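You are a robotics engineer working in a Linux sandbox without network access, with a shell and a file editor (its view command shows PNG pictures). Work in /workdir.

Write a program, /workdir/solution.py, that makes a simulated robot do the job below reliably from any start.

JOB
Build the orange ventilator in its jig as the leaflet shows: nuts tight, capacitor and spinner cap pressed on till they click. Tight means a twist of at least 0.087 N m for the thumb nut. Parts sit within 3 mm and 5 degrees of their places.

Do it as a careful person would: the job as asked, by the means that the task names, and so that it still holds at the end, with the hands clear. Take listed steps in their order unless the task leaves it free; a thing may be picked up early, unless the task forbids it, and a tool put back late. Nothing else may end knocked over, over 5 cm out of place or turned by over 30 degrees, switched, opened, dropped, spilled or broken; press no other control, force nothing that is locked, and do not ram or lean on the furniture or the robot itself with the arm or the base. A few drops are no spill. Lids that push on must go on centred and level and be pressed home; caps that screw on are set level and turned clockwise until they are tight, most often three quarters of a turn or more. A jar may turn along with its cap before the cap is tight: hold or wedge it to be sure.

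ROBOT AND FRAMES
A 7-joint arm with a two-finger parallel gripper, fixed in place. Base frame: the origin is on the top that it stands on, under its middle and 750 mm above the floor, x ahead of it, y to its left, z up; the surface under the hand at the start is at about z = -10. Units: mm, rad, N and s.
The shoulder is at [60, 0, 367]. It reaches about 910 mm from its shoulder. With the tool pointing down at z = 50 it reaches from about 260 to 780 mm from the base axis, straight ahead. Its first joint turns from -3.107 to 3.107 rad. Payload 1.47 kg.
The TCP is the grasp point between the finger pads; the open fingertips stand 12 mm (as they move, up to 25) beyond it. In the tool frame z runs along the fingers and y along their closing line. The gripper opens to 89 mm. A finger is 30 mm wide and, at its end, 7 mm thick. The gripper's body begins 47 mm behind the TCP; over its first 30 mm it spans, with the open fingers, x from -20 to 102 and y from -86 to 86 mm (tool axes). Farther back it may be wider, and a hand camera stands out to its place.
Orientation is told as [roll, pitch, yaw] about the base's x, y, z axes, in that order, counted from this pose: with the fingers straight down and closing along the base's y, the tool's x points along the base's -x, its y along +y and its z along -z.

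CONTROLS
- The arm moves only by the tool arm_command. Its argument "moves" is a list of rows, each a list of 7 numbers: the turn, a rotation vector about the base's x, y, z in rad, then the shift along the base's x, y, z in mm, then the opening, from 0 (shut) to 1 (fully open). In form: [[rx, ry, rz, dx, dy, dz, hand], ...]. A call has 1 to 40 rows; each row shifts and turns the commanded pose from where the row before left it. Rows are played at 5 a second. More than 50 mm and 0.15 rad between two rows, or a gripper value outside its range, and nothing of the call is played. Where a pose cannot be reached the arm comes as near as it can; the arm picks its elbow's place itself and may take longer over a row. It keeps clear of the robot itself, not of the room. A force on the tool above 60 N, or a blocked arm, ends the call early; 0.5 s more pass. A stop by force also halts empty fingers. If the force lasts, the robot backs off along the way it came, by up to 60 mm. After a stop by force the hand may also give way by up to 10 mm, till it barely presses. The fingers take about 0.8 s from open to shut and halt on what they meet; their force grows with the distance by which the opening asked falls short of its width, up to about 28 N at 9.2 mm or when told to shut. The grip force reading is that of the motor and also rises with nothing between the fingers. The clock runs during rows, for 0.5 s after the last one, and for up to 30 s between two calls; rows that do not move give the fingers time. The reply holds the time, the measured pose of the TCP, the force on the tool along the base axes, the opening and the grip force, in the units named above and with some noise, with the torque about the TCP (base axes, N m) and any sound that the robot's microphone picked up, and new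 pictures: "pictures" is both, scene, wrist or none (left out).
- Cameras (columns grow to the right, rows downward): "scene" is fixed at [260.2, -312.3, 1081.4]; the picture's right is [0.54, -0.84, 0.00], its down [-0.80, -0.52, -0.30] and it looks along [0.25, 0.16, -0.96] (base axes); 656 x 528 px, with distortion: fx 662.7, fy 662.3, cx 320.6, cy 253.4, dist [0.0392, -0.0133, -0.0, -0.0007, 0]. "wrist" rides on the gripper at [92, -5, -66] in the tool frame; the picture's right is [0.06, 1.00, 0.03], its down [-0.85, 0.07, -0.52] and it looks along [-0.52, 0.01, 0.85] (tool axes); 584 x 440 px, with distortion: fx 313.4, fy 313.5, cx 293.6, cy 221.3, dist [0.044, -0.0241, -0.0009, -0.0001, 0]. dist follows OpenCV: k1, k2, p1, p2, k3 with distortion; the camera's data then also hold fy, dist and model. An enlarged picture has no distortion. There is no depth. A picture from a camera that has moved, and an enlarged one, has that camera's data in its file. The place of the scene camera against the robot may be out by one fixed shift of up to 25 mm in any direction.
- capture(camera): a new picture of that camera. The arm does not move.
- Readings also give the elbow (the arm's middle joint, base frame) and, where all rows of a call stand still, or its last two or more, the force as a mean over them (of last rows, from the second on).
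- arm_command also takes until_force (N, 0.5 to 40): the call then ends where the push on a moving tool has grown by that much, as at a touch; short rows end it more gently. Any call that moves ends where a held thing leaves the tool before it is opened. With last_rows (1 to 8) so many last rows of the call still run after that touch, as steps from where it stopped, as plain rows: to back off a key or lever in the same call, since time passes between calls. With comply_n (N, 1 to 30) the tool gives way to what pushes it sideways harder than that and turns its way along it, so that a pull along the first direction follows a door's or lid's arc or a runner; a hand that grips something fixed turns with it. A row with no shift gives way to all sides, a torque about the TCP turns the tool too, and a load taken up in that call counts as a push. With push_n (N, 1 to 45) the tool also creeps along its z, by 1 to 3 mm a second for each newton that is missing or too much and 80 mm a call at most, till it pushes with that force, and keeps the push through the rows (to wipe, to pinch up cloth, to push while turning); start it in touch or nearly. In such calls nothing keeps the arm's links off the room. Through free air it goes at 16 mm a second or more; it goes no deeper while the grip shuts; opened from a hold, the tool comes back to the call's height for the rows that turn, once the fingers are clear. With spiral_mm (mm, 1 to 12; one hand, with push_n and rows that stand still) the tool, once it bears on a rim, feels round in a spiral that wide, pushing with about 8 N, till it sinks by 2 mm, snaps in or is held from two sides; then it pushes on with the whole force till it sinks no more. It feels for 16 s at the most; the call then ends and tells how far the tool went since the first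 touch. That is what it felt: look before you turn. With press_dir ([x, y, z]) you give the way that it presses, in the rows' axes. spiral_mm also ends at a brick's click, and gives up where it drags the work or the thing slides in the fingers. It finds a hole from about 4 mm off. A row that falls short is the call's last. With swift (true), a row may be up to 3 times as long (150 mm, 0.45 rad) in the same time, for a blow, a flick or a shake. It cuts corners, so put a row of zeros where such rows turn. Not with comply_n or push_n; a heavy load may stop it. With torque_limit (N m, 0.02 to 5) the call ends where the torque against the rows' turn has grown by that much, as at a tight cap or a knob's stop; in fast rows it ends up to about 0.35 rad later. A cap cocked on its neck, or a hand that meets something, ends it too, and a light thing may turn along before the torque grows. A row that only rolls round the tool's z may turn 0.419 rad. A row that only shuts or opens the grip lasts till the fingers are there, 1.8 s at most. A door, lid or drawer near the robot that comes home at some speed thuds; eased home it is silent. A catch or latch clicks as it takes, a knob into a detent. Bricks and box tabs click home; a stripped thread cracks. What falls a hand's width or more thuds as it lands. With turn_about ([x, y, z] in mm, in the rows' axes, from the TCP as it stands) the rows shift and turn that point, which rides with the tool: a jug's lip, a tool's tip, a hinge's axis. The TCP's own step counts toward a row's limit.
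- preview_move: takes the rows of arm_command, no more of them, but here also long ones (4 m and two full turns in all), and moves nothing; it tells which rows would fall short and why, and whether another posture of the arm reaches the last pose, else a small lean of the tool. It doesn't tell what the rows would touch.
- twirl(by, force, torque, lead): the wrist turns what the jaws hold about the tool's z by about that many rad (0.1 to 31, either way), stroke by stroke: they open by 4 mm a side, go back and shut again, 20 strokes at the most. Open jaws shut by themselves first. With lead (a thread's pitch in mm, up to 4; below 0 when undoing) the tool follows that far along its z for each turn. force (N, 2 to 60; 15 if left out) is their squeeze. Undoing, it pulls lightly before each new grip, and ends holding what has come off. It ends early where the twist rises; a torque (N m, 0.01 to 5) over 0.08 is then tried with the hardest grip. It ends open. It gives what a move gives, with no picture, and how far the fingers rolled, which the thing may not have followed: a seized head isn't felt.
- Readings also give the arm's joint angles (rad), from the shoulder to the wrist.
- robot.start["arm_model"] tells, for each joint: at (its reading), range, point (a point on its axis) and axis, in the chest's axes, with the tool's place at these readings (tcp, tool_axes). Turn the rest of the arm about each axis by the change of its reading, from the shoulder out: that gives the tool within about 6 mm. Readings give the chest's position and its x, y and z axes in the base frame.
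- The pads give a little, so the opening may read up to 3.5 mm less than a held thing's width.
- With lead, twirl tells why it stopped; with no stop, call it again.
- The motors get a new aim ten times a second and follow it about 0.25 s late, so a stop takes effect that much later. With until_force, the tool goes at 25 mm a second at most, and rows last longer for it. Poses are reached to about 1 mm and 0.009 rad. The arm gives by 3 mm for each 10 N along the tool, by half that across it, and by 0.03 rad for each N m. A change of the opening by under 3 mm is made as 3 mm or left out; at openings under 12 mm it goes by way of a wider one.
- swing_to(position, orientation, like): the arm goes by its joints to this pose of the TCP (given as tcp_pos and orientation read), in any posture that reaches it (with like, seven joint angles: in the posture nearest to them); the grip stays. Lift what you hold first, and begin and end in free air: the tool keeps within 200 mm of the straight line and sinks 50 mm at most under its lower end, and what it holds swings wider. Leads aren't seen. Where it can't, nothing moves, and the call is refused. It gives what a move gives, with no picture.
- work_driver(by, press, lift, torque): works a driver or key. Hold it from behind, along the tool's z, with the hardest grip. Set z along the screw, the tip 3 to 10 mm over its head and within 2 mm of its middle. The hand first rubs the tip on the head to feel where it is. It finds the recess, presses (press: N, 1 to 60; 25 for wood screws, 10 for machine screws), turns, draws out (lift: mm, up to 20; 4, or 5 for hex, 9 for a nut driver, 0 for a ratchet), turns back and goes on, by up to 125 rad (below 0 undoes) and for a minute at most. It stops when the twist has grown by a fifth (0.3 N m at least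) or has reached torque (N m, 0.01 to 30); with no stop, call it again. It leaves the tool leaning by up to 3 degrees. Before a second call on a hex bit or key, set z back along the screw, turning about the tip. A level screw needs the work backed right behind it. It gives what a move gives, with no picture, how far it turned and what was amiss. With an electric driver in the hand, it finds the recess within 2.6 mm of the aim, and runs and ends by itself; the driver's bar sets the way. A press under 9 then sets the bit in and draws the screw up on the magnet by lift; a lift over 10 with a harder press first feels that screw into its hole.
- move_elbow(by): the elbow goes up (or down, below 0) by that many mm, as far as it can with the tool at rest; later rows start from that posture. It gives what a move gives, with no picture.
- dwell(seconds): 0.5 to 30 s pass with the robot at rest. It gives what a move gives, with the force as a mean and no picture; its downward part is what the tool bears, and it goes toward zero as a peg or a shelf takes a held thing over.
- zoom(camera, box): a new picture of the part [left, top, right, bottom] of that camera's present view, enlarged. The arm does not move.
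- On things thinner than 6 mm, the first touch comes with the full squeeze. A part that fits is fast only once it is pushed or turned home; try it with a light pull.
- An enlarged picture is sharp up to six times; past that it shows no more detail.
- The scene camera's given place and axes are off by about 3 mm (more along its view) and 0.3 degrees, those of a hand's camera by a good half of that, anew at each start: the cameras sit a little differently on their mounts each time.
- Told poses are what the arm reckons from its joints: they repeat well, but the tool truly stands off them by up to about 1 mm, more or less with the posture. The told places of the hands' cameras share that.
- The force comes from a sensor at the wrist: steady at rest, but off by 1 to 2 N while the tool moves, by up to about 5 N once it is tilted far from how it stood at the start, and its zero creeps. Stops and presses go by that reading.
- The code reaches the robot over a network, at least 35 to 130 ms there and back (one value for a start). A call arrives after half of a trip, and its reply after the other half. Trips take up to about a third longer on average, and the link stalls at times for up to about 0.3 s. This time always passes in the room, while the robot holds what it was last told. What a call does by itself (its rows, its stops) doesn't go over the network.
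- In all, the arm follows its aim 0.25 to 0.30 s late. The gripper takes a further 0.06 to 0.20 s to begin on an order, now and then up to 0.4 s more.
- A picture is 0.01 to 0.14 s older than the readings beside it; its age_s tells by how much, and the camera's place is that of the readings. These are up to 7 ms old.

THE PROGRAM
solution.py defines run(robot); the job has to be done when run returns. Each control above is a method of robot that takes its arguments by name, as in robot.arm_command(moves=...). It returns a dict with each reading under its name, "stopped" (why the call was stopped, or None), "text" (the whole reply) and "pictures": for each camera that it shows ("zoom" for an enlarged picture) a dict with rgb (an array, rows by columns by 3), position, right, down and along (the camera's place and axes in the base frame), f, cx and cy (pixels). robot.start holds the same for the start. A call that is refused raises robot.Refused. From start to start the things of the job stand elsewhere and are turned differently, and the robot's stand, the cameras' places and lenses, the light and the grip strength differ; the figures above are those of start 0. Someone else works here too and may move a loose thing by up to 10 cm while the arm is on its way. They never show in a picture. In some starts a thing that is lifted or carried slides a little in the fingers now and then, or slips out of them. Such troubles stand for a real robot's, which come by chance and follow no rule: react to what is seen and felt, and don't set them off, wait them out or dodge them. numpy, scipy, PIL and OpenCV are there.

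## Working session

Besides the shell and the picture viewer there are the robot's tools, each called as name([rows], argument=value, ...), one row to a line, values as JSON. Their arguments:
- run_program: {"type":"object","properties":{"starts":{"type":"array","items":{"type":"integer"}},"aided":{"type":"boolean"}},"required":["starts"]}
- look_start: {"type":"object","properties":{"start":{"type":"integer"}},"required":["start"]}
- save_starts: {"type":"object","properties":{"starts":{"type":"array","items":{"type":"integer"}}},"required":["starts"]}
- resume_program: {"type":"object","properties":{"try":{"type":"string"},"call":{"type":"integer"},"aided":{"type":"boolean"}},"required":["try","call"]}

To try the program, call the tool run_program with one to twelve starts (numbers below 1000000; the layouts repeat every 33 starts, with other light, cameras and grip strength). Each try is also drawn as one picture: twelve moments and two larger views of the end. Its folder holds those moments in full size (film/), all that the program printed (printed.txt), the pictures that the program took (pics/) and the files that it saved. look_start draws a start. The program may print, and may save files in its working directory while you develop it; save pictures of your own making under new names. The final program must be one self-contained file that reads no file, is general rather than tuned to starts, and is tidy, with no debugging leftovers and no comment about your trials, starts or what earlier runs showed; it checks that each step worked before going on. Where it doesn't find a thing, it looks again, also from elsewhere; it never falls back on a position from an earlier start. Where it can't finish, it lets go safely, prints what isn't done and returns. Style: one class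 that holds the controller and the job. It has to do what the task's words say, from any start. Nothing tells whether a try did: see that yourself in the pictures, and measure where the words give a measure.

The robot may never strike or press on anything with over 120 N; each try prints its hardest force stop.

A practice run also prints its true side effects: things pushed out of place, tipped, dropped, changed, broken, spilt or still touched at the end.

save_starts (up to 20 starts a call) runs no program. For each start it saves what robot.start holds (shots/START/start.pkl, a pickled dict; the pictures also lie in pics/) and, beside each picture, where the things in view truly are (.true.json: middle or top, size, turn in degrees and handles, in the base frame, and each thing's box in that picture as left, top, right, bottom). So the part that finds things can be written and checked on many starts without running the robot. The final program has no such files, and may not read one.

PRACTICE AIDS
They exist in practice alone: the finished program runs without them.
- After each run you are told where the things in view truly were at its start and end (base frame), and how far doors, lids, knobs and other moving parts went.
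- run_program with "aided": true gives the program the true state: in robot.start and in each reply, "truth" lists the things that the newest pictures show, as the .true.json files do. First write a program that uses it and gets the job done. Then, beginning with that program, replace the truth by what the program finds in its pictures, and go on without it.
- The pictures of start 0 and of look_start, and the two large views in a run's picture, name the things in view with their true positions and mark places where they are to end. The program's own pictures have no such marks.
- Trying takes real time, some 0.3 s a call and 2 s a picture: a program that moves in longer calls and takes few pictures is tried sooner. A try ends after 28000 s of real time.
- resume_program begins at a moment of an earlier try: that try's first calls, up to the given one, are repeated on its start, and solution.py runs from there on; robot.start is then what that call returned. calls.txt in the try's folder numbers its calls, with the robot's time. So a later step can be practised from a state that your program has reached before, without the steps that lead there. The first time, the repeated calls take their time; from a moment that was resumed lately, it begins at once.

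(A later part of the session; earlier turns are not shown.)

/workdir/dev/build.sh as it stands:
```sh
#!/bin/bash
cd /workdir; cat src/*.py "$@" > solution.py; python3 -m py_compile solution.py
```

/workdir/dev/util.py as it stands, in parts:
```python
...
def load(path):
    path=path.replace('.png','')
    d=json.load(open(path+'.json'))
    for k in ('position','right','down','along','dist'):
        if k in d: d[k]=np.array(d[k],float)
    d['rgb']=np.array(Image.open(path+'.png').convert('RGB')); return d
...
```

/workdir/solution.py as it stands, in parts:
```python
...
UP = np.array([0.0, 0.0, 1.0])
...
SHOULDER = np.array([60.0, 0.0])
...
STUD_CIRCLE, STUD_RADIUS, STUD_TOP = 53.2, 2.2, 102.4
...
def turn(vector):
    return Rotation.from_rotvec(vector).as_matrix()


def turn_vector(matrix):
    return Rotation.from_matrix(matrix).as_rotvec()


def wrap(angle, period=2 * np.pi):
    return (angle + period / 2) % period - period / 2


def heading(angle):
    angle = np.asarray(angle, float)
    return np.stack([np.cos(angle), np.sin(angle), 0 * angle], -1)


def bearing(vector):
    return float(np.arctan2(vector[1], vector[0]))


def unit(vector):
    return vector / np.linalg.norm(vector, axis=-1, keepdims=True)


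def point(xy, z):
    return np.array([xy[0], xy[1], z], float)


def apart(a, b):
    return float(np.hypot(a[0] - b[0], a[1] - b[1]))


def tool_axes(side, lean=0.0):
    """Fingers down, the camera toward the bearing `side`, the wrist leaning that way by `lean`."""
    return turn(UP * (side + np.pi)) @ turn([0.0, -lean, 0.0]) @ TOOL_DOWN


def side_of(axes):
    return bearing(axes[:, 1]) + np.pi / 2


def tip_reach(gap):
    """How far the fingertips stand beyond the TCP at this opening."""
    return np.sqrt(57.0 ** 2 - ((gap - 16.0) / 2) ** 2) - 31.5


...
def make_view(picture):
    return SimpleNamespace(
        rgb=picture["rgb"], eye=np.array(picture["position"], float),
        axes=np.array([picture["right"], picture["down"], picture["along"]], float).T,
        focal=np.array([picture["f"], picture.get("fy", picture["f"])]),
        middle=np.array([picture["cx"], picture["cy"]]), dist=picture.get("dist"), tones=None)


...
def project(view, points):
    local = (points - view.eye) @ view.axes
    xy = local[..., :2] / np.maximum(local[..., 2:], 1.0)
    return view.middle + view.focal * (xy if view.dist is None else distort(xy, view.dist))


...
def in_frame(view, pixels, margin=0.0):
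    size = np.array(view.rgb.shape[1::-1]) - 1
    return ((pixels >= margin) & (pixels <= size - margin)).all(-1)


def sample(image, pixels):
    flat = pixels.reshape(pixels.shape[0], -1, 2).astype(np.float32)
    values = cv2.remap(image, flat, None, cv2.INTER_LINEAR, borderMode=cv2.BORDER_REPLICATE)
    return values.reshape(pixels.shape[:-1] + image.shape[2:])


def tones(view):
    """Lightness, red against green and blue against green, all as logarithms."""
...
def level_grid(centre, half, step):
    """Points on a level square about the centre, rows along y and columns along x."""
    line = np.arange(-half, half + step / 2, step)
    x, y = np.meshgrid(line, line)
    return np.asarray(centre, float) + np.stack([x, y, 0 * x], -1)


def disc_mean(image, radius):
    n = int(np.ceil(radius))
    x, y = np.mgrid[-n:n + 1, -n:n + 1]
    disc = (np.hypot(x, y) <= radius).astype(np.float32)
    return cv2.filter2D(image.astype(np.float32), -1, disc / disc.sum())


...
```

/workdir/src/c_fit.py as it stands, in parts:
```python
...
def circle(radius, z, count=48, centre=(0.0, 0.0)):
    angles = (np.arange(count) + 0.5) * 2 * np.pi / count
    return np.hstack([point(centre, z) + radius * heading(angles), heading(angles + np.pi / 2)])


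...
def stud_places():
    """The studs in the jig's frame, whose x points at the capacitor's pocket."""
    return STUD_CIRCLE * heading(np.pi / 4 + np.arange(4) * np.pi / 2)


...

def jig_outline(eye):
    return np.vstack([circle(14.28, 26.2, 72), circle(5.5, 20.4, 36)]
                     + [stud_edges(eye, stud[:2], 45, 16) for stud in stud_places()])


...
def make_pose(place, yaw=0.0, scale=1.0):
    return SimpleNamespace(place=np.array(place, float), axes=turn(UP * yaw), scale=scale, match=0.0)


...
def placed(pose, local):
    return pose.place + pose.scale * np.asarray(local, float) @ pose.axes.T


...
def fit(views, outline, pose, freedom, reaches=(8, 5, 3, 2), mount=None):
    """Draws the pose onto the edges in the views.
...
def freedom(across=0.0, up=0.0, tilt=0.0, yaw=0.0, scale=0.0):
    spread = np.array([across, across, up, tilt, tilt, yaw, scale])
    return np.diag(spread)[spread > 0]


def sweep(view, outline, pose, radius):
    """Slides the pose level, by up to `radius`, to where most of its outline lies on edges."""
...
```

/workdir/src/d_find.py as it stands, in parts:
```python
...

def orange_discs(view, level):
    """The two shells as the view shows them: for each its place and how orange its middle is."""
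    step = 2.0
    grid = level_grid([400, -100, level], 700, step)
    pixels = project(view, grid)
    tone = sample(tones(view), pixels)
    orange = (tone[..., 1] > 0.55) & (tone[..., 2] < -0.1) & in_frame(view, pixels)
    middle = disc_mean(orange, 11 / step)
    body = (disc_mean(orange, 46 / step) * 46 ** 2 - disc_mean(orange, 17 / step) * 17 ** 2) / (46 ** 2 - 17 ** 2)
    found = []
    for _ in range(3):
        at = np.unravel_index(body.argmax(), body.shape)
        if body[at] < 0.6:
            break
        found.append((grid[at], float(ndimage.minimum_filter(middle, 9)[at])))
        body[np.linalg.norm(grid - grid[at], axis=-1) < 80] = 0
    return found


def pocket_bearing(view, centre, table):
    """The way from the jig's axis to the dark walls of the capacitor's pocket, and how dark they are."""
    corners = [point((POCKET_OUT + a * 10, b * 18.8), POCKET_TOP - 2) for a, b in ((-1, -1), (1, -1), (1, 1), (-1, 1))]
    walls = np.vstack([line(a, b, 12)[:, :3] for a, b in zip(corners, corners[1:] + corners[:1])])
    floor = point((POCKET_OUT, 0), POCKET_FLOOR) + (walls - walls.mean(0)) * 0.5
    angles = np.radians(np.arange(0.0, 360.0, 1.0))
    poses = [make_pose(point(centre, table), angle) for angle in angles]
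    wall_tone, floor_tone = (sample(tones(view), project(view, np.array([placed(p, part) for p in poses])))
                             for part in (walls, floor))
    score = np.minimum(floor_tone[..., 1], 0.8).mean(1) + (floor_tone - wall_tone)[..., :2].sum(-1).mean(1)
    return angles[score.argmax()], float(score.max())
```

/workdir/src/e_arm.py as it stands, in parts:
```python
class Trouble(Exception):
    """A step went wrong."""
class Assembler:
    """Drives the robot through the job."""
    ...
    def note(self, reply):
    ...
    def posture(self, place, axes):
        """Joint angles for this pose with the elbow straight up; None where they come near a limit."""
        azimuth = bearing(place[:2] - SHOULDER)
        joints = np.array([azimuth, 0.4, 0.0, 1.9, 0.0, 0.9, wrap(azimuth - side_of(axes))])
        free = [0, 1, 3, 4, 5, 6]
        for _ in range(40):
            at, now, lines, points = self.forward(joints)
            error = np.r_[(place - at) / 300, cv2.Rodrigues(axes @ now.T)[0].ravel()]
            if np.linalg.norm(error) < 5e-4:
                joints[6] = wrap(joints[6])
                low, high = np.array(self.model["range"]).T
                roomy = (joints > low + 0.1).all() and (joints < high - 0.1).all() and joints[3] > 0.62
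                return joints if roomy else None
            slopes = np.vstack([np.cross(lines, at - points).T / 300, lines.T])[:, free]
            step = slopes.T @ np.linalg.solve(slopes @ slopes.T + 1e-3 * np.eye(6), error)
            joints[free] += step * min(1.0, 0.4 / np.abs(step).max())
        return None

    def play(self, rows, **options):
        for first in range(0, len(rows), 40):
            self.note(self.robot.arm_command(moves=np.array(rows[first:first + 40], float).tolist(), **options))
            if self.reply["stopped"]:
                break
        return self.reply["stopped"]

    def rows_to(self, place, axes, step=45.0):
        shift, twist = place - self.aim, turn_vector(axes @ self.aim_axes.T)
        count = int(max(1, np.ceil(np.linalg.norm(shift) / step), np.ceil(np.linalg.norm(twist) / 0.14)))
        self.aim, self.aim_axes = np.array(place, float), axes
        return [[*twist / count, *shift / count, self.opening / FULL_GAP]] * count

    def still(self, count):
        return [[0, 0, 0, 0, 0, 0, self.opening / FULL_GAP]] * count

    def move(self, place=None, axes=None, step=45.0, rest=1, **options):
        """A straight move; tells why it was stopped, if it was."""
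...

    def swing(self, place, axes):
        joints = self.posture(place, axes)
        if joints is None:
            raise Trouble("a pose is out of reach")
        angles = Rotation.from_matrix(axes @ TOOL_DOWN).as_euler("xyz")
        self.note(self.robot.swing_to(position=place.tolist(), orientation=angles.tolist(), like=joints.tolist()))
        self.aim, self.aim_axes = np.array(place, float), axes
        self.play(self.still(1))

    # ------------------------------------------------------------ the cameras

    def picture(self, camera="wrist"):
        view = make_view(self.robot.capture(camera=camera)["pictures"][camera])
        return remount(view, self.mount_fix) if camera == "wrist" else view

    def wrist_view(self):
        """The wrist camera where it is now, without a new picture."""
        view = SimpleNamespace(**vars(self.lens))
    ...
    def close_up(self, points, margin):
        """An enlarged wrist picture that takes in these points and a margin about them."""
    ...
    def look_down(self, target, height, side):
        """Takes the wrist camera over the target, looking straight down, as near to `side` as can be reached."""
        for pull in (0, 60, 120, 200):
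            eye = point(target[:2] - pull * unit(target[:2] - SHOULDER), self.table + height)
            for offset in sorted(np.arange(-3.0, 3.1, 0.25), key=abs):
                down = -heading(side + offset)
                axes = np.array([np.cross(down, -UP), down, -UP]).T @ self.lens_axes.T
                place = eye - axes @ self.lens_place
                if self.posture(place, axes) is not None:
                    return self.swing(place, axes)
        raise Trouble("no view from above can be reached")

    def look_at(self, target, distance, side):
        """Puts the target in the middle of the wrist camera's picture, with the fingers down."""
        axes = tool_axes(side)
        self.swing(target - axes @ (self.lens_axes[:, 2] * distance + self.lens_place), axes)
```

View /workdir/tmp/m1.png

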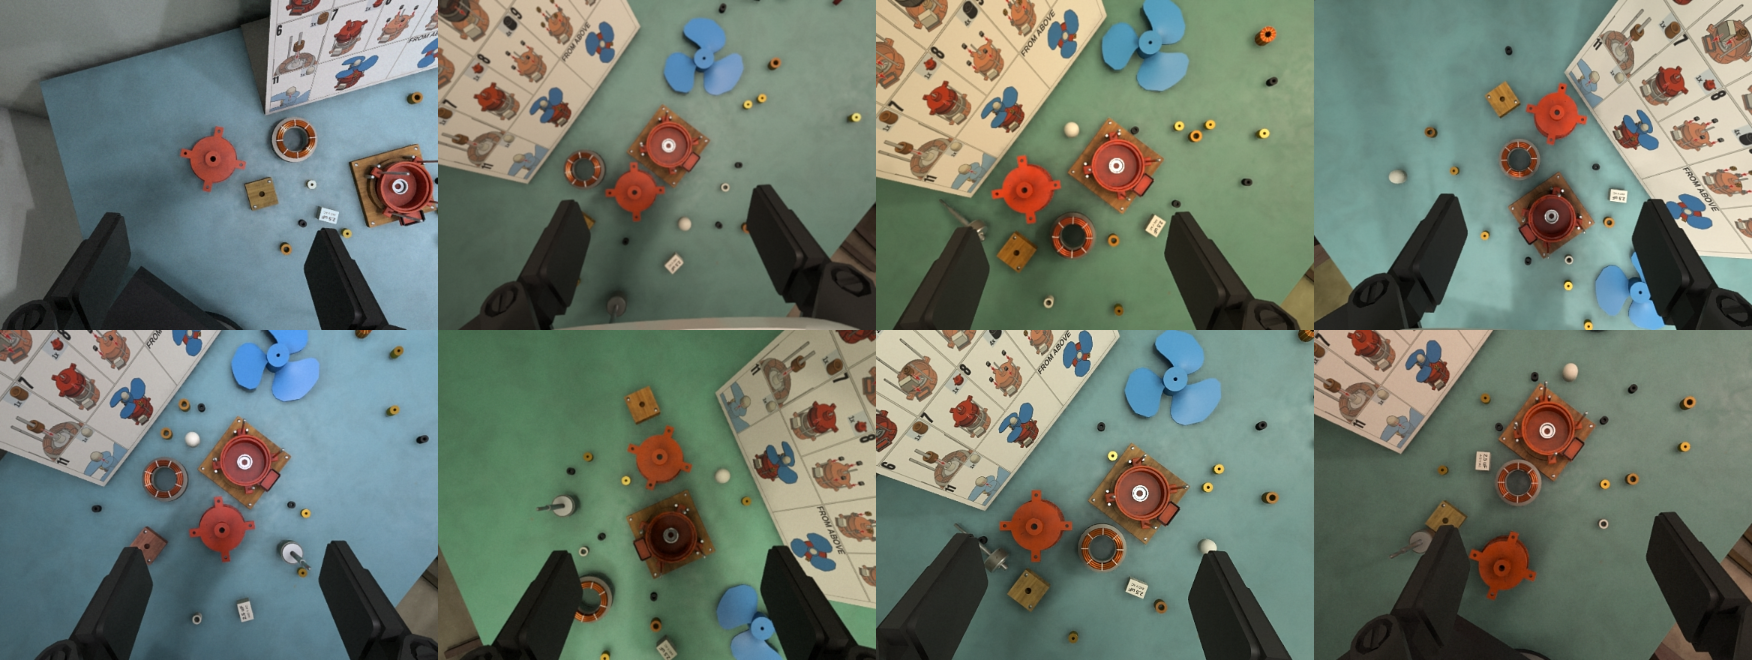

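```bash
cd /workdir; python3 - <<'E'
s=open('src/d_find.py').read()
a=s.index('def orange_discs'); b=s.index('def pocket_bearing')
s=s[:a]+'''def jig_sightings(view, level):
    """Places where a red bowl stands on a warm-coloured plate, the likeliest first."""
    step = 2.0
    grid = level_grid([400, -100, level], 700, step)
    pixels = project(view, grid)
    tone, seen = sample(tones(view), pixels), in_frame(view, pixels)
    red, warm = np.clip((tone[..., 1] - 0.3) / 0.25, 0, 1) * seen, (tone[..., 1] > 0.05) * seen

    def band(image, inner, outer):
        return (disc_mean(image, outer / step) * outer ** 2
                - disc_mean(image, inner / step) * inner ** 2) / (outer ** 2 - inner ** 2)

    bowl = band(red, 17, 46)
    score = (bowl - 0.5 * disc_mean(red, 11 / step) + 0.5 * band(warm, 48, 60) - 0.5 * band(warm, 95, 130)
             - 0.5 * band(red, 50, 58)) * (bowl > 0.5)
    found = []
    while score.max() > 0.2 and len(found) < 3:
        place = grid[np.unravel_index(score.argmax(), score.shape)]
        found.append(place)
        score[np.linalg.norm(grid - place, axis=-1) < 70] = 0
    return found


'''+s[b:]
open('src/d_find.py','w').write(s)
s=open('src/e_arm.py').read()
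a=s.index('    def swing('); b=s.index('    # ------------------------------------------------------------ the cameras')
s=s[:a]+'''    def way_to(self, place, axes, height):
        """Poses from here to there: up, across at this height while the wrist turns, and down."""
        start, end = point(self.aim, max(self.aim[2], height)), point(place, max(place[2], height))
        first, last = side_of(self.aim_axes), side_of(axes)
        from_azimuth, to_azimuth = bearing(start[:2] - SHOULDER), bearing(end[:2] - SHOULDER)
        first = from_azimuth - self.joints[6] + wrap(first - from_azimuth + self.joints[6])
        last = to_azimuth + wrap(last - to_azimuth)
        leans = [turn_vector(tool_axes(side).T @ a) for side, a in ((first, self.aim_axes), (last, axes))]
        nearest = min(300.0, apart(start, SHOULDER), apart(end, SHOULDER))
        poses = [(self.aim + (start - self.aim) * share, self.aim_axes)
                 for share in np.linspace(0, 1, int(np.ceil((start[2] - self.aim[2]) / 45)) + 1)[1:]]
        count = int(np.ceil(max(np.linalg.norm(end - start) / 42, abs(last - first) / 0.14,
                                np.linalg.norm(leans[1] - leans[0]) / 0.1, 1)))
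        for share in np.arange(1, count + 1) / count:
            at = start + (end - start) * share
            out = at[:2] - SHOULDER
            at[:2] = SHOULDER + unit(out) * max(np.linalg.norm(out), nearest)
            poses.append((at, tool_axes(first + (last - first) * share) @ turn(leans[0] + (leans[1] - leans[0]) * share)))
        return poses + [(end + (place - end) * share, axes)
                        for share in np.linspace(0, 1, int(np.ceil((end[2] - place[2]) / 45)) + 1)[1:]]

    def travel(self, place, axes):
        """Goes to a pose over the top of all that stands in the way."""
        place = np.array(place, float)
        poses = self.safe_way(place, axes)
        stopped = self.play([row for at, turned in poses for row in self.rows_to(at, turned, 49.0)] + self.still(1))
        if not stopped and abs(self.joints[2] * np.sin(self.joints[1])) > 0.15:
            self.note(self.robot.move_elbow(by=150))
        if stopped or np.linalg.norm(self.tcp - place) > 6 or np.linalg.norm(turn_vector(self.axes @ axes.T)) > 0.05:
            self.aim, self.aim_axes = self.tcp, self.axes
            raise Trouble("the arm did not get where it was sent")

    def safe_way(self, place, axes):
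        return self.way_to(place, axes, self.table + 260)

'''+s[b:]
s=s.replace("return self.swing(place, axes)","return self.travel(place, axes)").replace("self.swing(target","self.travel(target")
s=s.replace("and joints[3] > 0.62","and 0.62 < joints[3] < 2.85")
s+='''
    # ------------------------------------------------------------ the jig

    def sight_jig(self, guess):
        """Looks down on a place; the jig's pose and the picture of it if it is there."""
        self.look_down(guess, 330, bearing(guess[:2] - SHOULDER) + 1.6)
        for place in jig_sightings(self.picture(), self.table + 34)[:2]:
            view = self.close_up(place, 80)
            for centre in jig_sightings(view, self.table + 34)[:1]:
                seat = sweep(view, seat_outline, make_pose(point(centre, self.table)), 10)
                seat = fit([view], seat_outline, seat, freedom(across=2, up=3, scale=0.03), (5, 3, 2))
                pose = make_pose(seat.place, pocket_bearing(view, seat.place, self.table)[0])
                pose = fit([view], jig_outline, pose, freedom(across=2, up=5, yaw=0.03, scale=0.03), (12, 9, 6, 4, 3, 2))
                if pose.match > 0.55:
                    return pose, view
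        return None, None

    def find_jig(self):
        """Finds the jig, and from views all round it the kit's scale, the table and the camera's true mount."""
        guesses = jig_sightings(make_view(self.robot.start["pictures"]["scene"]), 25)[:2]
        guesses += [point(SHOULDER, 0) + 470 * heading(azimuth) for azimuth in (-0.2, 0.5, -0.9, 0.15, -0.55, -1.3)]
        for guess in guesses:
            pose, top = self.sight_jig(guess)
            if pose is not None:
                break
        else:
            raise Trouble("the jig was not found")
        azimuth, views = bearing(pose.place[:2] - SHOULDER), [top]
        for side, distance, aside in ((2.5, 230, 0), (1.1, 300, 60), (-1.1, 300, -60), (-2.5, 230, 0)):
            self.look_at(pose.place + 60 * UP + aside * heading(azimuth + side + np.pi / 2), distance, azimuth + side)
            views.append(self.close_up(np.vstack([placed(pose, stud_places() + STUD_TOP * UP), pose.place + 20 * UP]), 14))
        self.jig = fit(views, jig_outline, pose, freedom(across=3, up=5, yaw=0.03, scale=0.03),
                       (18, 14, 10, 7, 5, 4, 3, 2, 2), mount=np.array([2, 2, 2, 0.003, 0.003, 0.003]))
        self.mount_fix, self.table, self.scale = self.jig.fix, self.jig.place[2], self.jig.scale
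        return views
'''
open('src/e_arm.py','w').write(s)
s=open('src/c_fit.py').read()
s=s.replace('''def jig_outline(eye):
    return np.vstack([circle(14.28, 26.2, 72), circle(5.5, 20.4, 36)]
                     + [stud''','''def seat_outline(eye):
    return np.vstack([circle(14.28, 26.2, 72), circle(5.5, 20.4, 36)])


def jig_outline(eye):
    return np.vstack([seat_outline(eye)] + [stud''')
open('src/c_fit.py','w').write(s)
E
cat > dev/t_collect.py <<'E'


import pickle,traceback
def run(robot):
    a=Assembler(robot); D={}
    try:
        collect(a,robot,D)
    except Exception as e:
        print(traceback.format_exc()[-600:], a.reply['text'][-400:])
    finally:
        for k,v in D.items():
            for w in (v if isinstance(v,list) else [v]):
                if hasattr(w,'tones'): w.tones=None
        pickle.dump(D,open('data.pkl','wb'))
def collect(a,robot,D):
    D['truth']=T=robot.start['truth']
    D['cal']=a.find_jig(); D['jig']=j=a.jig; yaw=bearing(j.axes[:,0])
    print(j.place.round(1),round(j.scale,3),round(j.match,2),j.fix[:3].round(2),(j.fix[3:]*1e3).round(1),'true z',T[0]['foot_top_z'][0])
    sv=D['survey']=[]
    for u in (-280,0,330):
        t=j.place+heading(yaw)*90+heading(yaw+np.pi/2)*u
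        a.look_down(t,480,bearing(t[:2]-SHOULDER)+2); sv.append(a.picture())
    P=np.array([t['centre'] for t in T])
    for v in np.arange(150,300,20):
        t=j.place+heading(yaw)*v
        if np.linalg.norm(P-t,axis=1).min()>65 and apart(t,SHOULDER)>300: break
    else: t=None
    if t is not None:
        a.opening=20; a.travel(t+45*UP,tool_axes(bearing(t[:2]-SHOULDER)))
        a.move(t+15*UP,step=1.5,until_force=2.5); print('touch',a.tcp[2]-tip_reach(a.gap),a.force)
    a.opening=89
    if abs(robot.start['tcp_pos'][0]-438.4)<1:
        for n,i in (('thumb nut',0),('bronze bush',0),('nylon spacer',0),('black grommet',2),('cap',0),('run capacitor',0),('fan impeller',0)):
            c=np.array([t for t in T if t['name']==n][i]['centre']) if n!='cap' else np.array([519,-297,7.])
            D[n]=[]
            for s,lean,d in ((-2.2,-.4,170),(0,.45,165),(2.2,0,160)):
                if n=='fan impeller': s,lean,d=s*.2+2,lean*.5-.2,190
                ax=tool_axes(bearing(c[:2]-SHOULDER)+s,lean)
                a.travel(c-ax@(a.lens_axes[:,2]*d+a.lens_place),ax); D[n].append(a.close_up(c,25 if n in('cap','run capacitor','fan impeller') else 17))
E
dev/build.sh dev/t_collect.py; cat > tmp/f.py <<'E'
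import sys,pickle; sys.path.insert(0,'.')
from solution import *
for i in range(20):
    s=pickle.load(open(f'shots/{i}/start.pkl','rb')); p=s['pictures']['scene'] if 'pictures' in s else s['scene']
    print(i,[tuple(int(x) for x in d[:2]) for d in jig_sightings(make_view(p),25)],end='; ')
print()
for i in (0,5,8,10,14,15,18,19):
    D=pickle.load(open(f'runs/007_start{i}/data.pkl','rb'))
    print(i,[tuple(int(x) for x in d[:2]) for d in jig_sightings(D['first'],28)],end='; ')
E
python3 tmp/f.py
```

```text
0 [(512, -98), (350, 204)]; 1 [(442, -98), (254, -278)]; 2 [(502, -110), (478, -44), (486, 30)]; 3 [(522, -124), (488, 22)]; 4 [(496, -138), (404, 28), (470, 52)]; 5 [(514, -152), (490, -86), (436, -146)]; 6 [(502, -180), (474, -38)]; 7 [(508, -116), (430, 216), (482, 154)]; 8 [(546, 192), (394, 264), (482, 244)]; 9 [(486, -128), (432, 38), (490, 78)]; 10 [(462, 104), (656, 148)]; 11 [(276, -376), (320, -202), (992, 136)]; 12 [(510, -158), (470, 44)]; 13 [(538, -178), (480, -138), (446, -76)]; 14 [(526, 276), (390, 236)]; 15 [(590, 230), (748, 354), (658, 276)]; 16 [(506, -92), (432, 20), (450, -50)]; 17 [(440, 298), (280, 358), (372, 346)]; 18 [(282, -450), (388, -298)]; 19 [(502, 222), (270, 152)]; 
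0 [(512, -88), (352, 228)]; 5 [(514, -136), (458, -94)]; 8 [(520, 208), (392, 326)]; 10 [(474, 80), (668, 122)]; 14 [(534, 264), (396, 230)]; 15 [(582, 224), (708, 306)]; 18 [(280, -436), (390, -286)]; 19 [(488, 228), (234, 166), (420, 210)]; 
```

run_program(starts=[3,0,19], aided=true)

```text
start 3: the program ran to its end; ended at 137 s after 54 calls; force stops 0; side effects: none; picture: runs/008_start3/film.png
truly, at the start (base frame, mm): bronze bush middle [428.0, -226.0, 3.0], turned -41.0 degrees; bronze bush middle [594.0, -240.0, 3.0], turned 41.0 degrees; wound stator middle [261.0, 201.0, 14.0], turned 70.0 degrees; motor rotor middle [359.0, -5.0, 56.0], turned 95.0 degrees; nylon spacer middle [571.0, -341.0, 2.0], turned -157.0 degrees; front shell middle [475.0, 61.0, 20.0], turned 42.0 degrees; black grommet middle [277.0, -147.0, 1.0], turned 93.0 degrees; black grommet middle [643.0, -243.0, 1.0], turned -59.0 degrees; black grommet middle [632.0, -325.0, 1.0], turned 20.0 degrees; black grommet middle [519.0, -240.0, 1.0], turned 29.0 degrees; fan impeller middle [732.0, -184.0, 7.0], turned -49.0 degrees; thumb nut middle [432.0, -307.0, 3.0], turned 157.0 degrees; thumb nut middle [380.0, -162.0, 3.0], turned -173.0 degrees; thumb nut middle [224.0, -32.0, 3.0], turned 177.0 degrees; thumb nut middle [546.0, -417.0, 3.0], turned -92.0 degrees; run capacitor middle [335.0, -214.0, 5.0], turned -6.0 degrees
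truly, at the end (base frame, mm): bronze bush middle [428.0, -226.0, 3.0], turned -41.0 degrees; bronze bush middle [594.0, -240.0, 3.0], turned 41.0 degrees; wound stator middle [261.0, 201.0, 14.0], turned 70.0 degrees; motor rotor middle [359.0, -5.0, 56.0], turned 95.0 degrees; nylon spacer middle [571.0, -341.0, 2.0], turned -157.0 degrees; front shell middle [475.0, 61.0, 20.0], turned 42.0 degrees; black grommet middle [277.0, -147.0, 1.0], turned 93.0 degrees; black grommet middle [643.0, -243.0, 1.0], turned -59.0 degrees; black grommet middle [632.0, -325.0, 1.0], turned 20.0 degrees; black grommet middle [519.0, -240.0, 1.0], turned 29.0 degrees; fan impeller middle [732.0, -184.0, 7.0], turned -49.0 degrees; thumb nut middle [432.0, -307.0, 3.0], turned 157.0 degrees; thumb nut middle [380.0, -162.0, 3.0], turned -173.0 degrees; thumb nut middle [224.0, -32.0, 3.0], turned 177.0 degrees; thumb nut middle [546.0, -417.0, 3.0], turned -92.0 degrees; run capacitor middle [335.0, -214.0, 5.0], turned -6.0 degrees
[ 525.8 -104.8   -3.5] 1.004 0.67 [-0.37 -2.86 -0.58] [-1.5 -0.  -2.1] true z -4.0
touch -3.1715718582522534 [-0.1 -0.1  0.3]
Traceback (most recent call last):
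  File "solution.py", line 561, in run
    collect(a,robot,D)
    ~~~~~~~^^^^^^^^^^^
  File "solution.py", line 593, in collect
    a.travel(c-ax@(a.lens_axes[:,2]*d+a.lens_place),ax); D[n].append(a.close_up(c,25 if n in('cap','run capacitor','fan impeller') else 17))
    ~~~~~~~~^^^^^^^^^^^^^^^^^^^^^^^^^^^^^^^^^^^^^^^^^^^
  File "solution.py", line 477, in travel
    raise Trouble("the arm did not get where it was sent")
<run_path>.Trouble: the arm did not get where it was sent
 [587.9, -347.1, 183.1]
orientation: [0.002, -0.312, 2.213]
wrist_force: [0.0, -0.1, 0.0]
ft_torque: [0.03, 0.01, 0.0]
finger_gap: 88.9
grip_force: 0.1
joint angles: [2.445, -1.063, -2.955, 0.808, -0.059, 1.576, 0.356]
elbow: [281.9, -173.1, 464.0]
out of reach, approached as far as the arm can: row 1
chest position: [0.0, -0.1, 367.0]
chest axes: [[1.0, 0.0, 0.0], [0.0, 1.0, 0.0], [0.0, 0.0, 1.0]]

start 0: the program ran to its end; ended at 58 s after 24 calls; force stops 0; side effects: none; picture: runs/008_start0/film.png
truly, at the start (base frame, mm): bronze bush middle [294.0, 6.0, -3.0], turned 50.0 degrees; bronze bush middle [681.0, -26.0, -3.0], turned 5.0 degrees; wound stator middle [475.0, 120.0, 8.0], turned 86.0 degrees; motor rotor middle [261.0, -202.0, 50.0], turned -95.0 degrees; nylon spacer middle [652.0, -394.0, -4.0], turned 11.0 degrees; front shell middle [354.0, 224.0, 13.0], turned -21.0 degrees; black grommet middle [579.0, -163.0, -5.0], turned -67.0 degrees; black grommet middle [545.0, -299.0, -5.0], turned -1.0 degrees; black grommet middle [354.0, 6.0, -5.0], turned 175.0 degrees; black grommet middle [722.0, -329.0, -5.0], turned -127.0 degrees; fan impeller middle [719.0, -179.0, 1.0], turned 163.0 degrees; thumb nut middle [532.0, -201.0, -4.0], turned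 122.0 degrees; thumb nut middle [426.0, 39.0, -4.0], turned 177.0 degrees; thumb nut middle [644.0, -461.0, -4.0], turned -41.0 degrees; thumb nut middle [388.0, -72.0, -4.0], turned 114.0 degrees; run capacitor middle [396.0, -21.0, -1.0], turned -69.0 degrees
truly, at the end (base frame, mm): bronze bush middle [681.0, -26.0, -3.0], turned 5.0 degrees; wound stator middle [475.0, 120.0, 8.0], turned 86.0 degrees; motor rotor middle [261.0, -202.0, 50.0], turned -95.0 degrees; nylon spacer middle [652.0, -394.0, -4.0], turned 11.0 degrees; front shell middle [354.0, 224.0, 13.0], turned -21.0 degrees; black grommet middle [579.0, -163.0, -5.0], turned -67.0 degrees; black grommet middle [545.0, -299.0, -5.0], turned -1.0 degrees; black grommet middle [722.0, -329.0, -5.0], turned -127.0 degrees; fan impeller middle [719.0, -179.0, 1.0], turned 163.0 degrees; thumb nut middle [532.0, -201.0, -4.0], turned 122.0 degrees; thumb nut middle [644.0, -461.0, -4.0], turned -41.0 degrees; thumb nut middle [388.0, -72.0, -4.0], turned 114.0 degrees; run capacitor middle [396.0, -21.0, -1.0], turned -69.0 degrees; spinner cap middle [491.0, -249.0, 1.0], turned 2.0 degrees; rear shell middle [511.0, -99.0, 48.0], turned -39.0 degrees; ring choke middle [753.0, -363.0, -3.0], turned -90.0 degrees
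[515.7 -91.4  -8.3] 1.009 0.77 [ 0.74  2.59 -3.48] [ 1.3  0.  -4.4] true z -10.0
touch -10.473129631432393 [ 0.4 -0.1  0.4]

start 19: the program ran to its end; ended at 52 s after 24 calls; force stops 0; side effects: none; picture: runs/008_start19/film.png
truly, at the start (base frame, mm): bronze bush middle [668.0, 21.0, 5.0], turned -18.0 degrees; bronze bush middle [492.0, 35.0, 5.0], turned -133.0 degrees; wound stator middle [374.0, 220.0, 17.0], turned -16.0 degrees; motor rotor middle [192.0, 316.0, 60.0], turned -170.0 degrees; nylon spacer middle [390.0, 38.0, 4.0], turned 0.0 degrees; front shell middle [230.0, 166.0, 22.0], turned 56.0 degrees; black grommet middle [448.0, 309.0, 3.0], turned 77.0 degrees; black grommet middle [642.0, 123.0, 3.0], turned -71.0 degrees; black grommet middle [567.0, 299.0, 3.0], turned 141.0 degrees; black grommet middle [563.0, 139.0, 3.0], turned 55.0 degrees; fan impeller middle [783.0, 275.0, 9.0], turned 168.0 degrees; thumb nut middle [320.0, 358.0, 5.0], turned 74.0 degrees; thumb nut middle [457.0, 75.0, 5.0], turned -7.0 degrees; thumb nut middle [594.0, -16.0, 5.0], turned 125.0 degrees; thumb nut middle [481.0, 358.0, 5.0], turned 139.0 degrees; run capacitor middle [374.0, 300.0, 7.0], turned 26.0 degrees
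truly, at the end (base frame, mm): bronze bush middle [668.0, 21.0, 5.0], turned -18.0 degrees; bronze bush middle [492.0, 35.0, 5.0], turned -133.0 degrees; wound stator middle [374.0, 220.0, 17.0], turned -16.0 degrees; motor rotor middle [192.0, 316.0, 60.0], turned -170.0 degrees; nylon spacer middle [390.0, 38.0, 4.0], turned 0.0 degrees; black grommet middle [448.0, 309.0, 3.0], turned 77.0 degrees; black grommet middle [642.0, 123.0, 3.0], turned -71.0 degrees; black grommet middle [567.0, 299.0, 3.0], turned 141.0 degrees; black grommet middle [563.0, 139.0, 3.0], turned 55.0 degrees; fan impeller middle [783.0, 275.0, 9.0], turned 168.0 degrees; thumb nut middle [320.0, 358.0, 5.0], turned 74.0 degrees; thumb nut middle [457.0, 75.0, 5.0], turned -7.0 degrees; thumb nut middle [594.0, -16.0, 5.0], turned 125.0 degrees; thumb nut middle [481.0, 358.0, 5.0], turned 139.0 degrees; run capacitor middle [374.0, 300.0, 7.0], turned 26.0 degrees; spinner cap middle [607.0, 243.0, 10.0], turned -95.0 degrees
[486.3 223.1  -1.3] 1.026 0.8 [-0.95 -0.02  2.08] [-1.2  2.  -0.3] true z -2.0
touch -1.4631240365203269 [-0.2 -0.1  0.3]
```

```bash
cd /workdir && ls -la . src dev runs && cat dev/build.sh && cat src/a_head.py src/b_geom.py
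```

```text
.:
total 68
drwxr-xr-x 10 agent agent  4096 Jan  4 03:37 .
drwxr-xr-x 22 root  root   4096 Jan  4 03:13 ..
drwxr-xr-x  2 agent agent  4096 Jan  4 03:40 __pycache__
drwxr-xr-x  2 agent agent  4096 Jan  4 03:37 dev
drwxr-xr-x  2 agent agent  4096 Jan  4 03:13 pics
drwxr-xr-x 21 agent agent  4096 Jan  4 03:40 runs
drwxr-xr-x 22 agent agent  4096 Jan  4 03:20 shots
-rw-r--r--  1 agent agent 27623 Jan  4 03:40 solution.py
drwxr-xr-x  2 agent agent  4096 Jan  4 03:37 src
drwxr-xr-x  3 agent agent  4096 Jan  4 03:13 start0
drwxr-xr-x  2 agent agent  4096 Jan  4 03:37 tmp

dev:
total 36
drwxr-xr-x  2 agent agent 4096 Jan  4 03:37 .
drwxr-xr-x 10 agent agent 4096 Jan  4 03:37 ..
-rw-r--r--  1 agent agent 6238 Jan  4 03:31 base.py
-rwxr-xr-x  1 agent agent   92 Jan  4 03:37 build.sh
-rw-r--r--  1 agent agent  500 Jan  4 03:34 e1.py
-rw-r--r--  1 agent agent  645 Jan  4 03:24 mont.py
-rw-r--r--  1 agent agent 1945 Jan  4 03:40 t_collect.py
-rw-r--r--  1 agent agent 1745 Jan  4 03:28 util.py

runs:
total 84
drwxr-xr-x 21 agent agent 4096 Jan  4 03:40 .
drwxr-xr-x 10 agent agent 4096 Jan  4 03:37 ..
drwxr-xr-x  4 agent agent 4096 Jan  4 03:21 002_start3
drwxr-xr-x  4 agent agent 4096 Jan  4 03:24 003_start3
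drwxr-xr-x  4 agent agent 4096 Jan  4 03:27 004_start3
drwxr-xr-x  4 agent agent 4096 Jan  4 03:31 005_start3
drwxr-xr-x  4 agent agent 4096 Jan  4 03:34 006_start0
drwxr-xr-x  4 agent agent 4096 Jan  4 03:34 006_start8
drwxr-xr-x  4 agent agent 4096 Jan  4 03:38 007_start0
drwxr-xr-x  4 agent agent 4096 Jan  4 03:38 007_start1
drwxr-xr-x  4 agent agent 4096 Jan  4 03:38 007_start10
drwxr-xr-x  4 agent agent 4096 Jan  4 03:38 007_start11
drwxr-xr-x  4 agent agent 4096 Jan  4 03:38 007_start14
drwxr-xr-x  4 agent agent 4096 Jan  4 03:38 007_start15
drwxr-xr-x  4 agent agent 4096 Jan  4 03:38 007_start18
drwxr-xr-x  4 agent agent 4096 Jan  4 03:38 007_start19
drwxr-xr-x  4 agent agent 4096 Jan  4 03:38 007_start5
drwxr-xr-x  4 agent agent 4096 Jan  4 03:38 007_start8
drwxr-xr-x  4 agent agent 4096 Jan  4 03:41 008_start0
drwxr-xr-x  4 agent agent 4096 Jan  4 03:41 008_start19
drwxr-xr-x  4 agent agent 4096 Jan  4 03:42 008_start3

src:
total 44
drwxr-xr-x  2 agent agent  4096 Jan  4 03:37 .
drwxr-xr-x 10 agent agent  4096 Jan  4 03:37 ..
-rw-r--r--  1 agent agent   597 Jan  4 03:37 a_head.py
-rw-r--r--  1 agent agent  4124 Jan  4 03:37 b_geom.py
-rw-r--r--  1 agent agent  7848 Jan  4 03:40 c_fit.py
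-rw-r--r--  1 agent agent  1989 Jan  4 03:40 d_find.py
-rw-r--r--  1 agent agent 11120 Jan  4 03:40 e_arm.py
#!/bin/bash
cd /workdir; cat src/*.py "$@" > solution.py; python3 -m py_compile solution.py
"""Assembles the orange ventilator in its jig, in the order of the leaflet.

Lengths are in mm, angles in rad and forces in N, in the robot's base frame.
Sizes of parts are nominal; the kit's own scale is measured on the jig.
"""
from types import SimpleNamespace

import cv2
import numpy as np
from scipy import ndimage
from scipy.spatial.transform import Rotation

UP = np.array([0.0, 0.0, 1.0])
TOOL_DOWN = np.diag([-1.0, 1.0, -1.0])
SHOULDER = np.array([60.0, 0.0])
FULL_GAP = 89.0

STUD_CIRCLE, STUD_RADIUS, STUD_TOP = 53.2, 2.2, 102.4
POCKET_OUT, POCKET_FLOOR, POCKET_TOP = 58.0, 31.0, 37.3


# ---------------------------------------------------------------- geometry

def turn(vector):
    return Rotation.from_rotvec(vector).as_matrix()


def turn_vector(matrix):
    return Rotation.from_matrix(matrix).as_rotvec()


def wrap(angle, period=2 * np.pi):
    return (angle + period / 2) % period - period / 2


def heading(angle):
    angle = np.asarray(angle, float)
    return np.stack([np.cos(angle), np.sin(angle), 0 * angle], -1)


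def bearing(vector):
    return float(np.arctan2(vector[1], vector[0]))


def unit(vector):
    return vector / np.linalg.norm(vector, axis=-1, keepdims=True)


def point(xy, z):
    return np.array([xy[0], xy[1], z], float)


def apart(a, b):
    return float(np.hypot(a[0] - b[0], a[1] - b[1]))


def tool_axes(side, lean=0.0):
    """Fingers down, the camera toward the bearing `side`, the wrist leaning that way by `lean`."""
    return turn(UP * (side + np.pi)) @ turn([0.0, -lean, 0.0]) @ TOOL_DOWN


def side_of(axes):
    return bearing(axes[:, 1]) + np.pi / 2


def tip_reach(gap):
    """How far the fingertips stand beyond the TCP at this opening."""
    return np.sqrt(57.0 ** 2 - ((gap - 16.0) / 2) ** 2) - 31.5


# ---------------------------------------------------------------- pictures

def make_view(picture):
    return SimpleNamespace(
        rgb=picture["rgb"], eye=np.array(picture["position"], float),
        axes=np.array([picture["right"], picture["down"], picture["along"]], float).T,
        focal=np.array([picture["f"], picture.get("fy", picture["f"])]),
        middle=np.array([picture["cx"], picture["cy"]]), dist=picture.get("dist"), tones=None)


def remount(view, fix):
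    """The view with its camera shifted by fix[:3] and turned by fix[3:], in its own axes."""
    moved = SimpleNamespace(**vars(view))
    moved.eye, moved.axes = view.eye + view.axes @ fix[:3], view.axes @ turn(fix[3:])
    return moved


def distort(xy, dist):
    k1, k2, p1, p2, k3 = dist
    x, y = xy[..., 0], xy[..., 1]
    r = np.minimum(x * x + y * y, 2.5)
    return np.stack([x * k + 2 * p1 * x * y + p2 * (r + 2 * x * x),
                     y * k + p1 * (r + 2 * y * y) + 2 * p2 * x * y], -1)


def project(view, points):
    local = (points - view.eye) @ view.axes
    xy = local[..., :2] / np.maximum(local[..., 2:], 1.0)
    return view.middle + view.focal * (xy if view.dist is None else distort(xy, view.dist))


def on_level(view, pixels, z):
    """Where the rays of these pixels meet the level z."""
    seen = xy = (np.asarray(pixels, float) - view.middle) / view.focal
    for _ in range(0 if view.dist is None else 6):
        xy = xy + seen - distort(xy, view.dist)
    rays = xy @ view.axes[:, :2].T + view.axes[:, 2]
    return view.eye + rays * ((z - view.eye[2]) / np.minimum(rays[..., 2:], -1e-3))


def in_frame(view, pixels, margin=0.0):
    size = np.array(view.rgb.shape[1::-1]) - 1
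    return ((pixels >= margin) & (pixels <= size - margin)).all(-1)


def sample(image, pixels):
    flat = pixels.reshape(pixels.shape[0], -1, 2).astype(np.float32)
    values = cv2.remap(image, flat, None, cv2.INTER_LINEAR, borderMode=cv2.BORDER_REPLICATE)
    return values.reshape(pixels.shape[:-1] + image.shape[2:])


def tones(view):
    """Lightness, red against green and blue against green, all as logarithms."""
    if view.tones is None:
        smooth = cv2.GaussianBlur(view.rgb.astype(np.float32), (0, 0), 0.8)
        red, green, blue = np.moveaxis(np.log(smooth + 12), -1, 0)
        view.tones = np.dstack([(red + green + blue) / 3, red - green, blue - green])
    return view.tones


def level_grid(centre, half, step):
    """Points on a level square about the centre, rows along y and columns along x."""
    line = np.arange(-half, half + step / 2, step)
    x, y = np.meshgrid(line, line)
    return np.asarray(centre, float) + np.stack([x, y, 0 * x], -1)


def disc_mean(image, radius):
    n = int(np.ceil(radius))
    x, y = np.mgrid[-n:n + 1, -n:n + 1]
    disc = (np.hypot(x, y) <= radius).astype(np.float32)
    return cv2.filter2D(image.astype(np.float32), -1, disc / disc.sum())
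```

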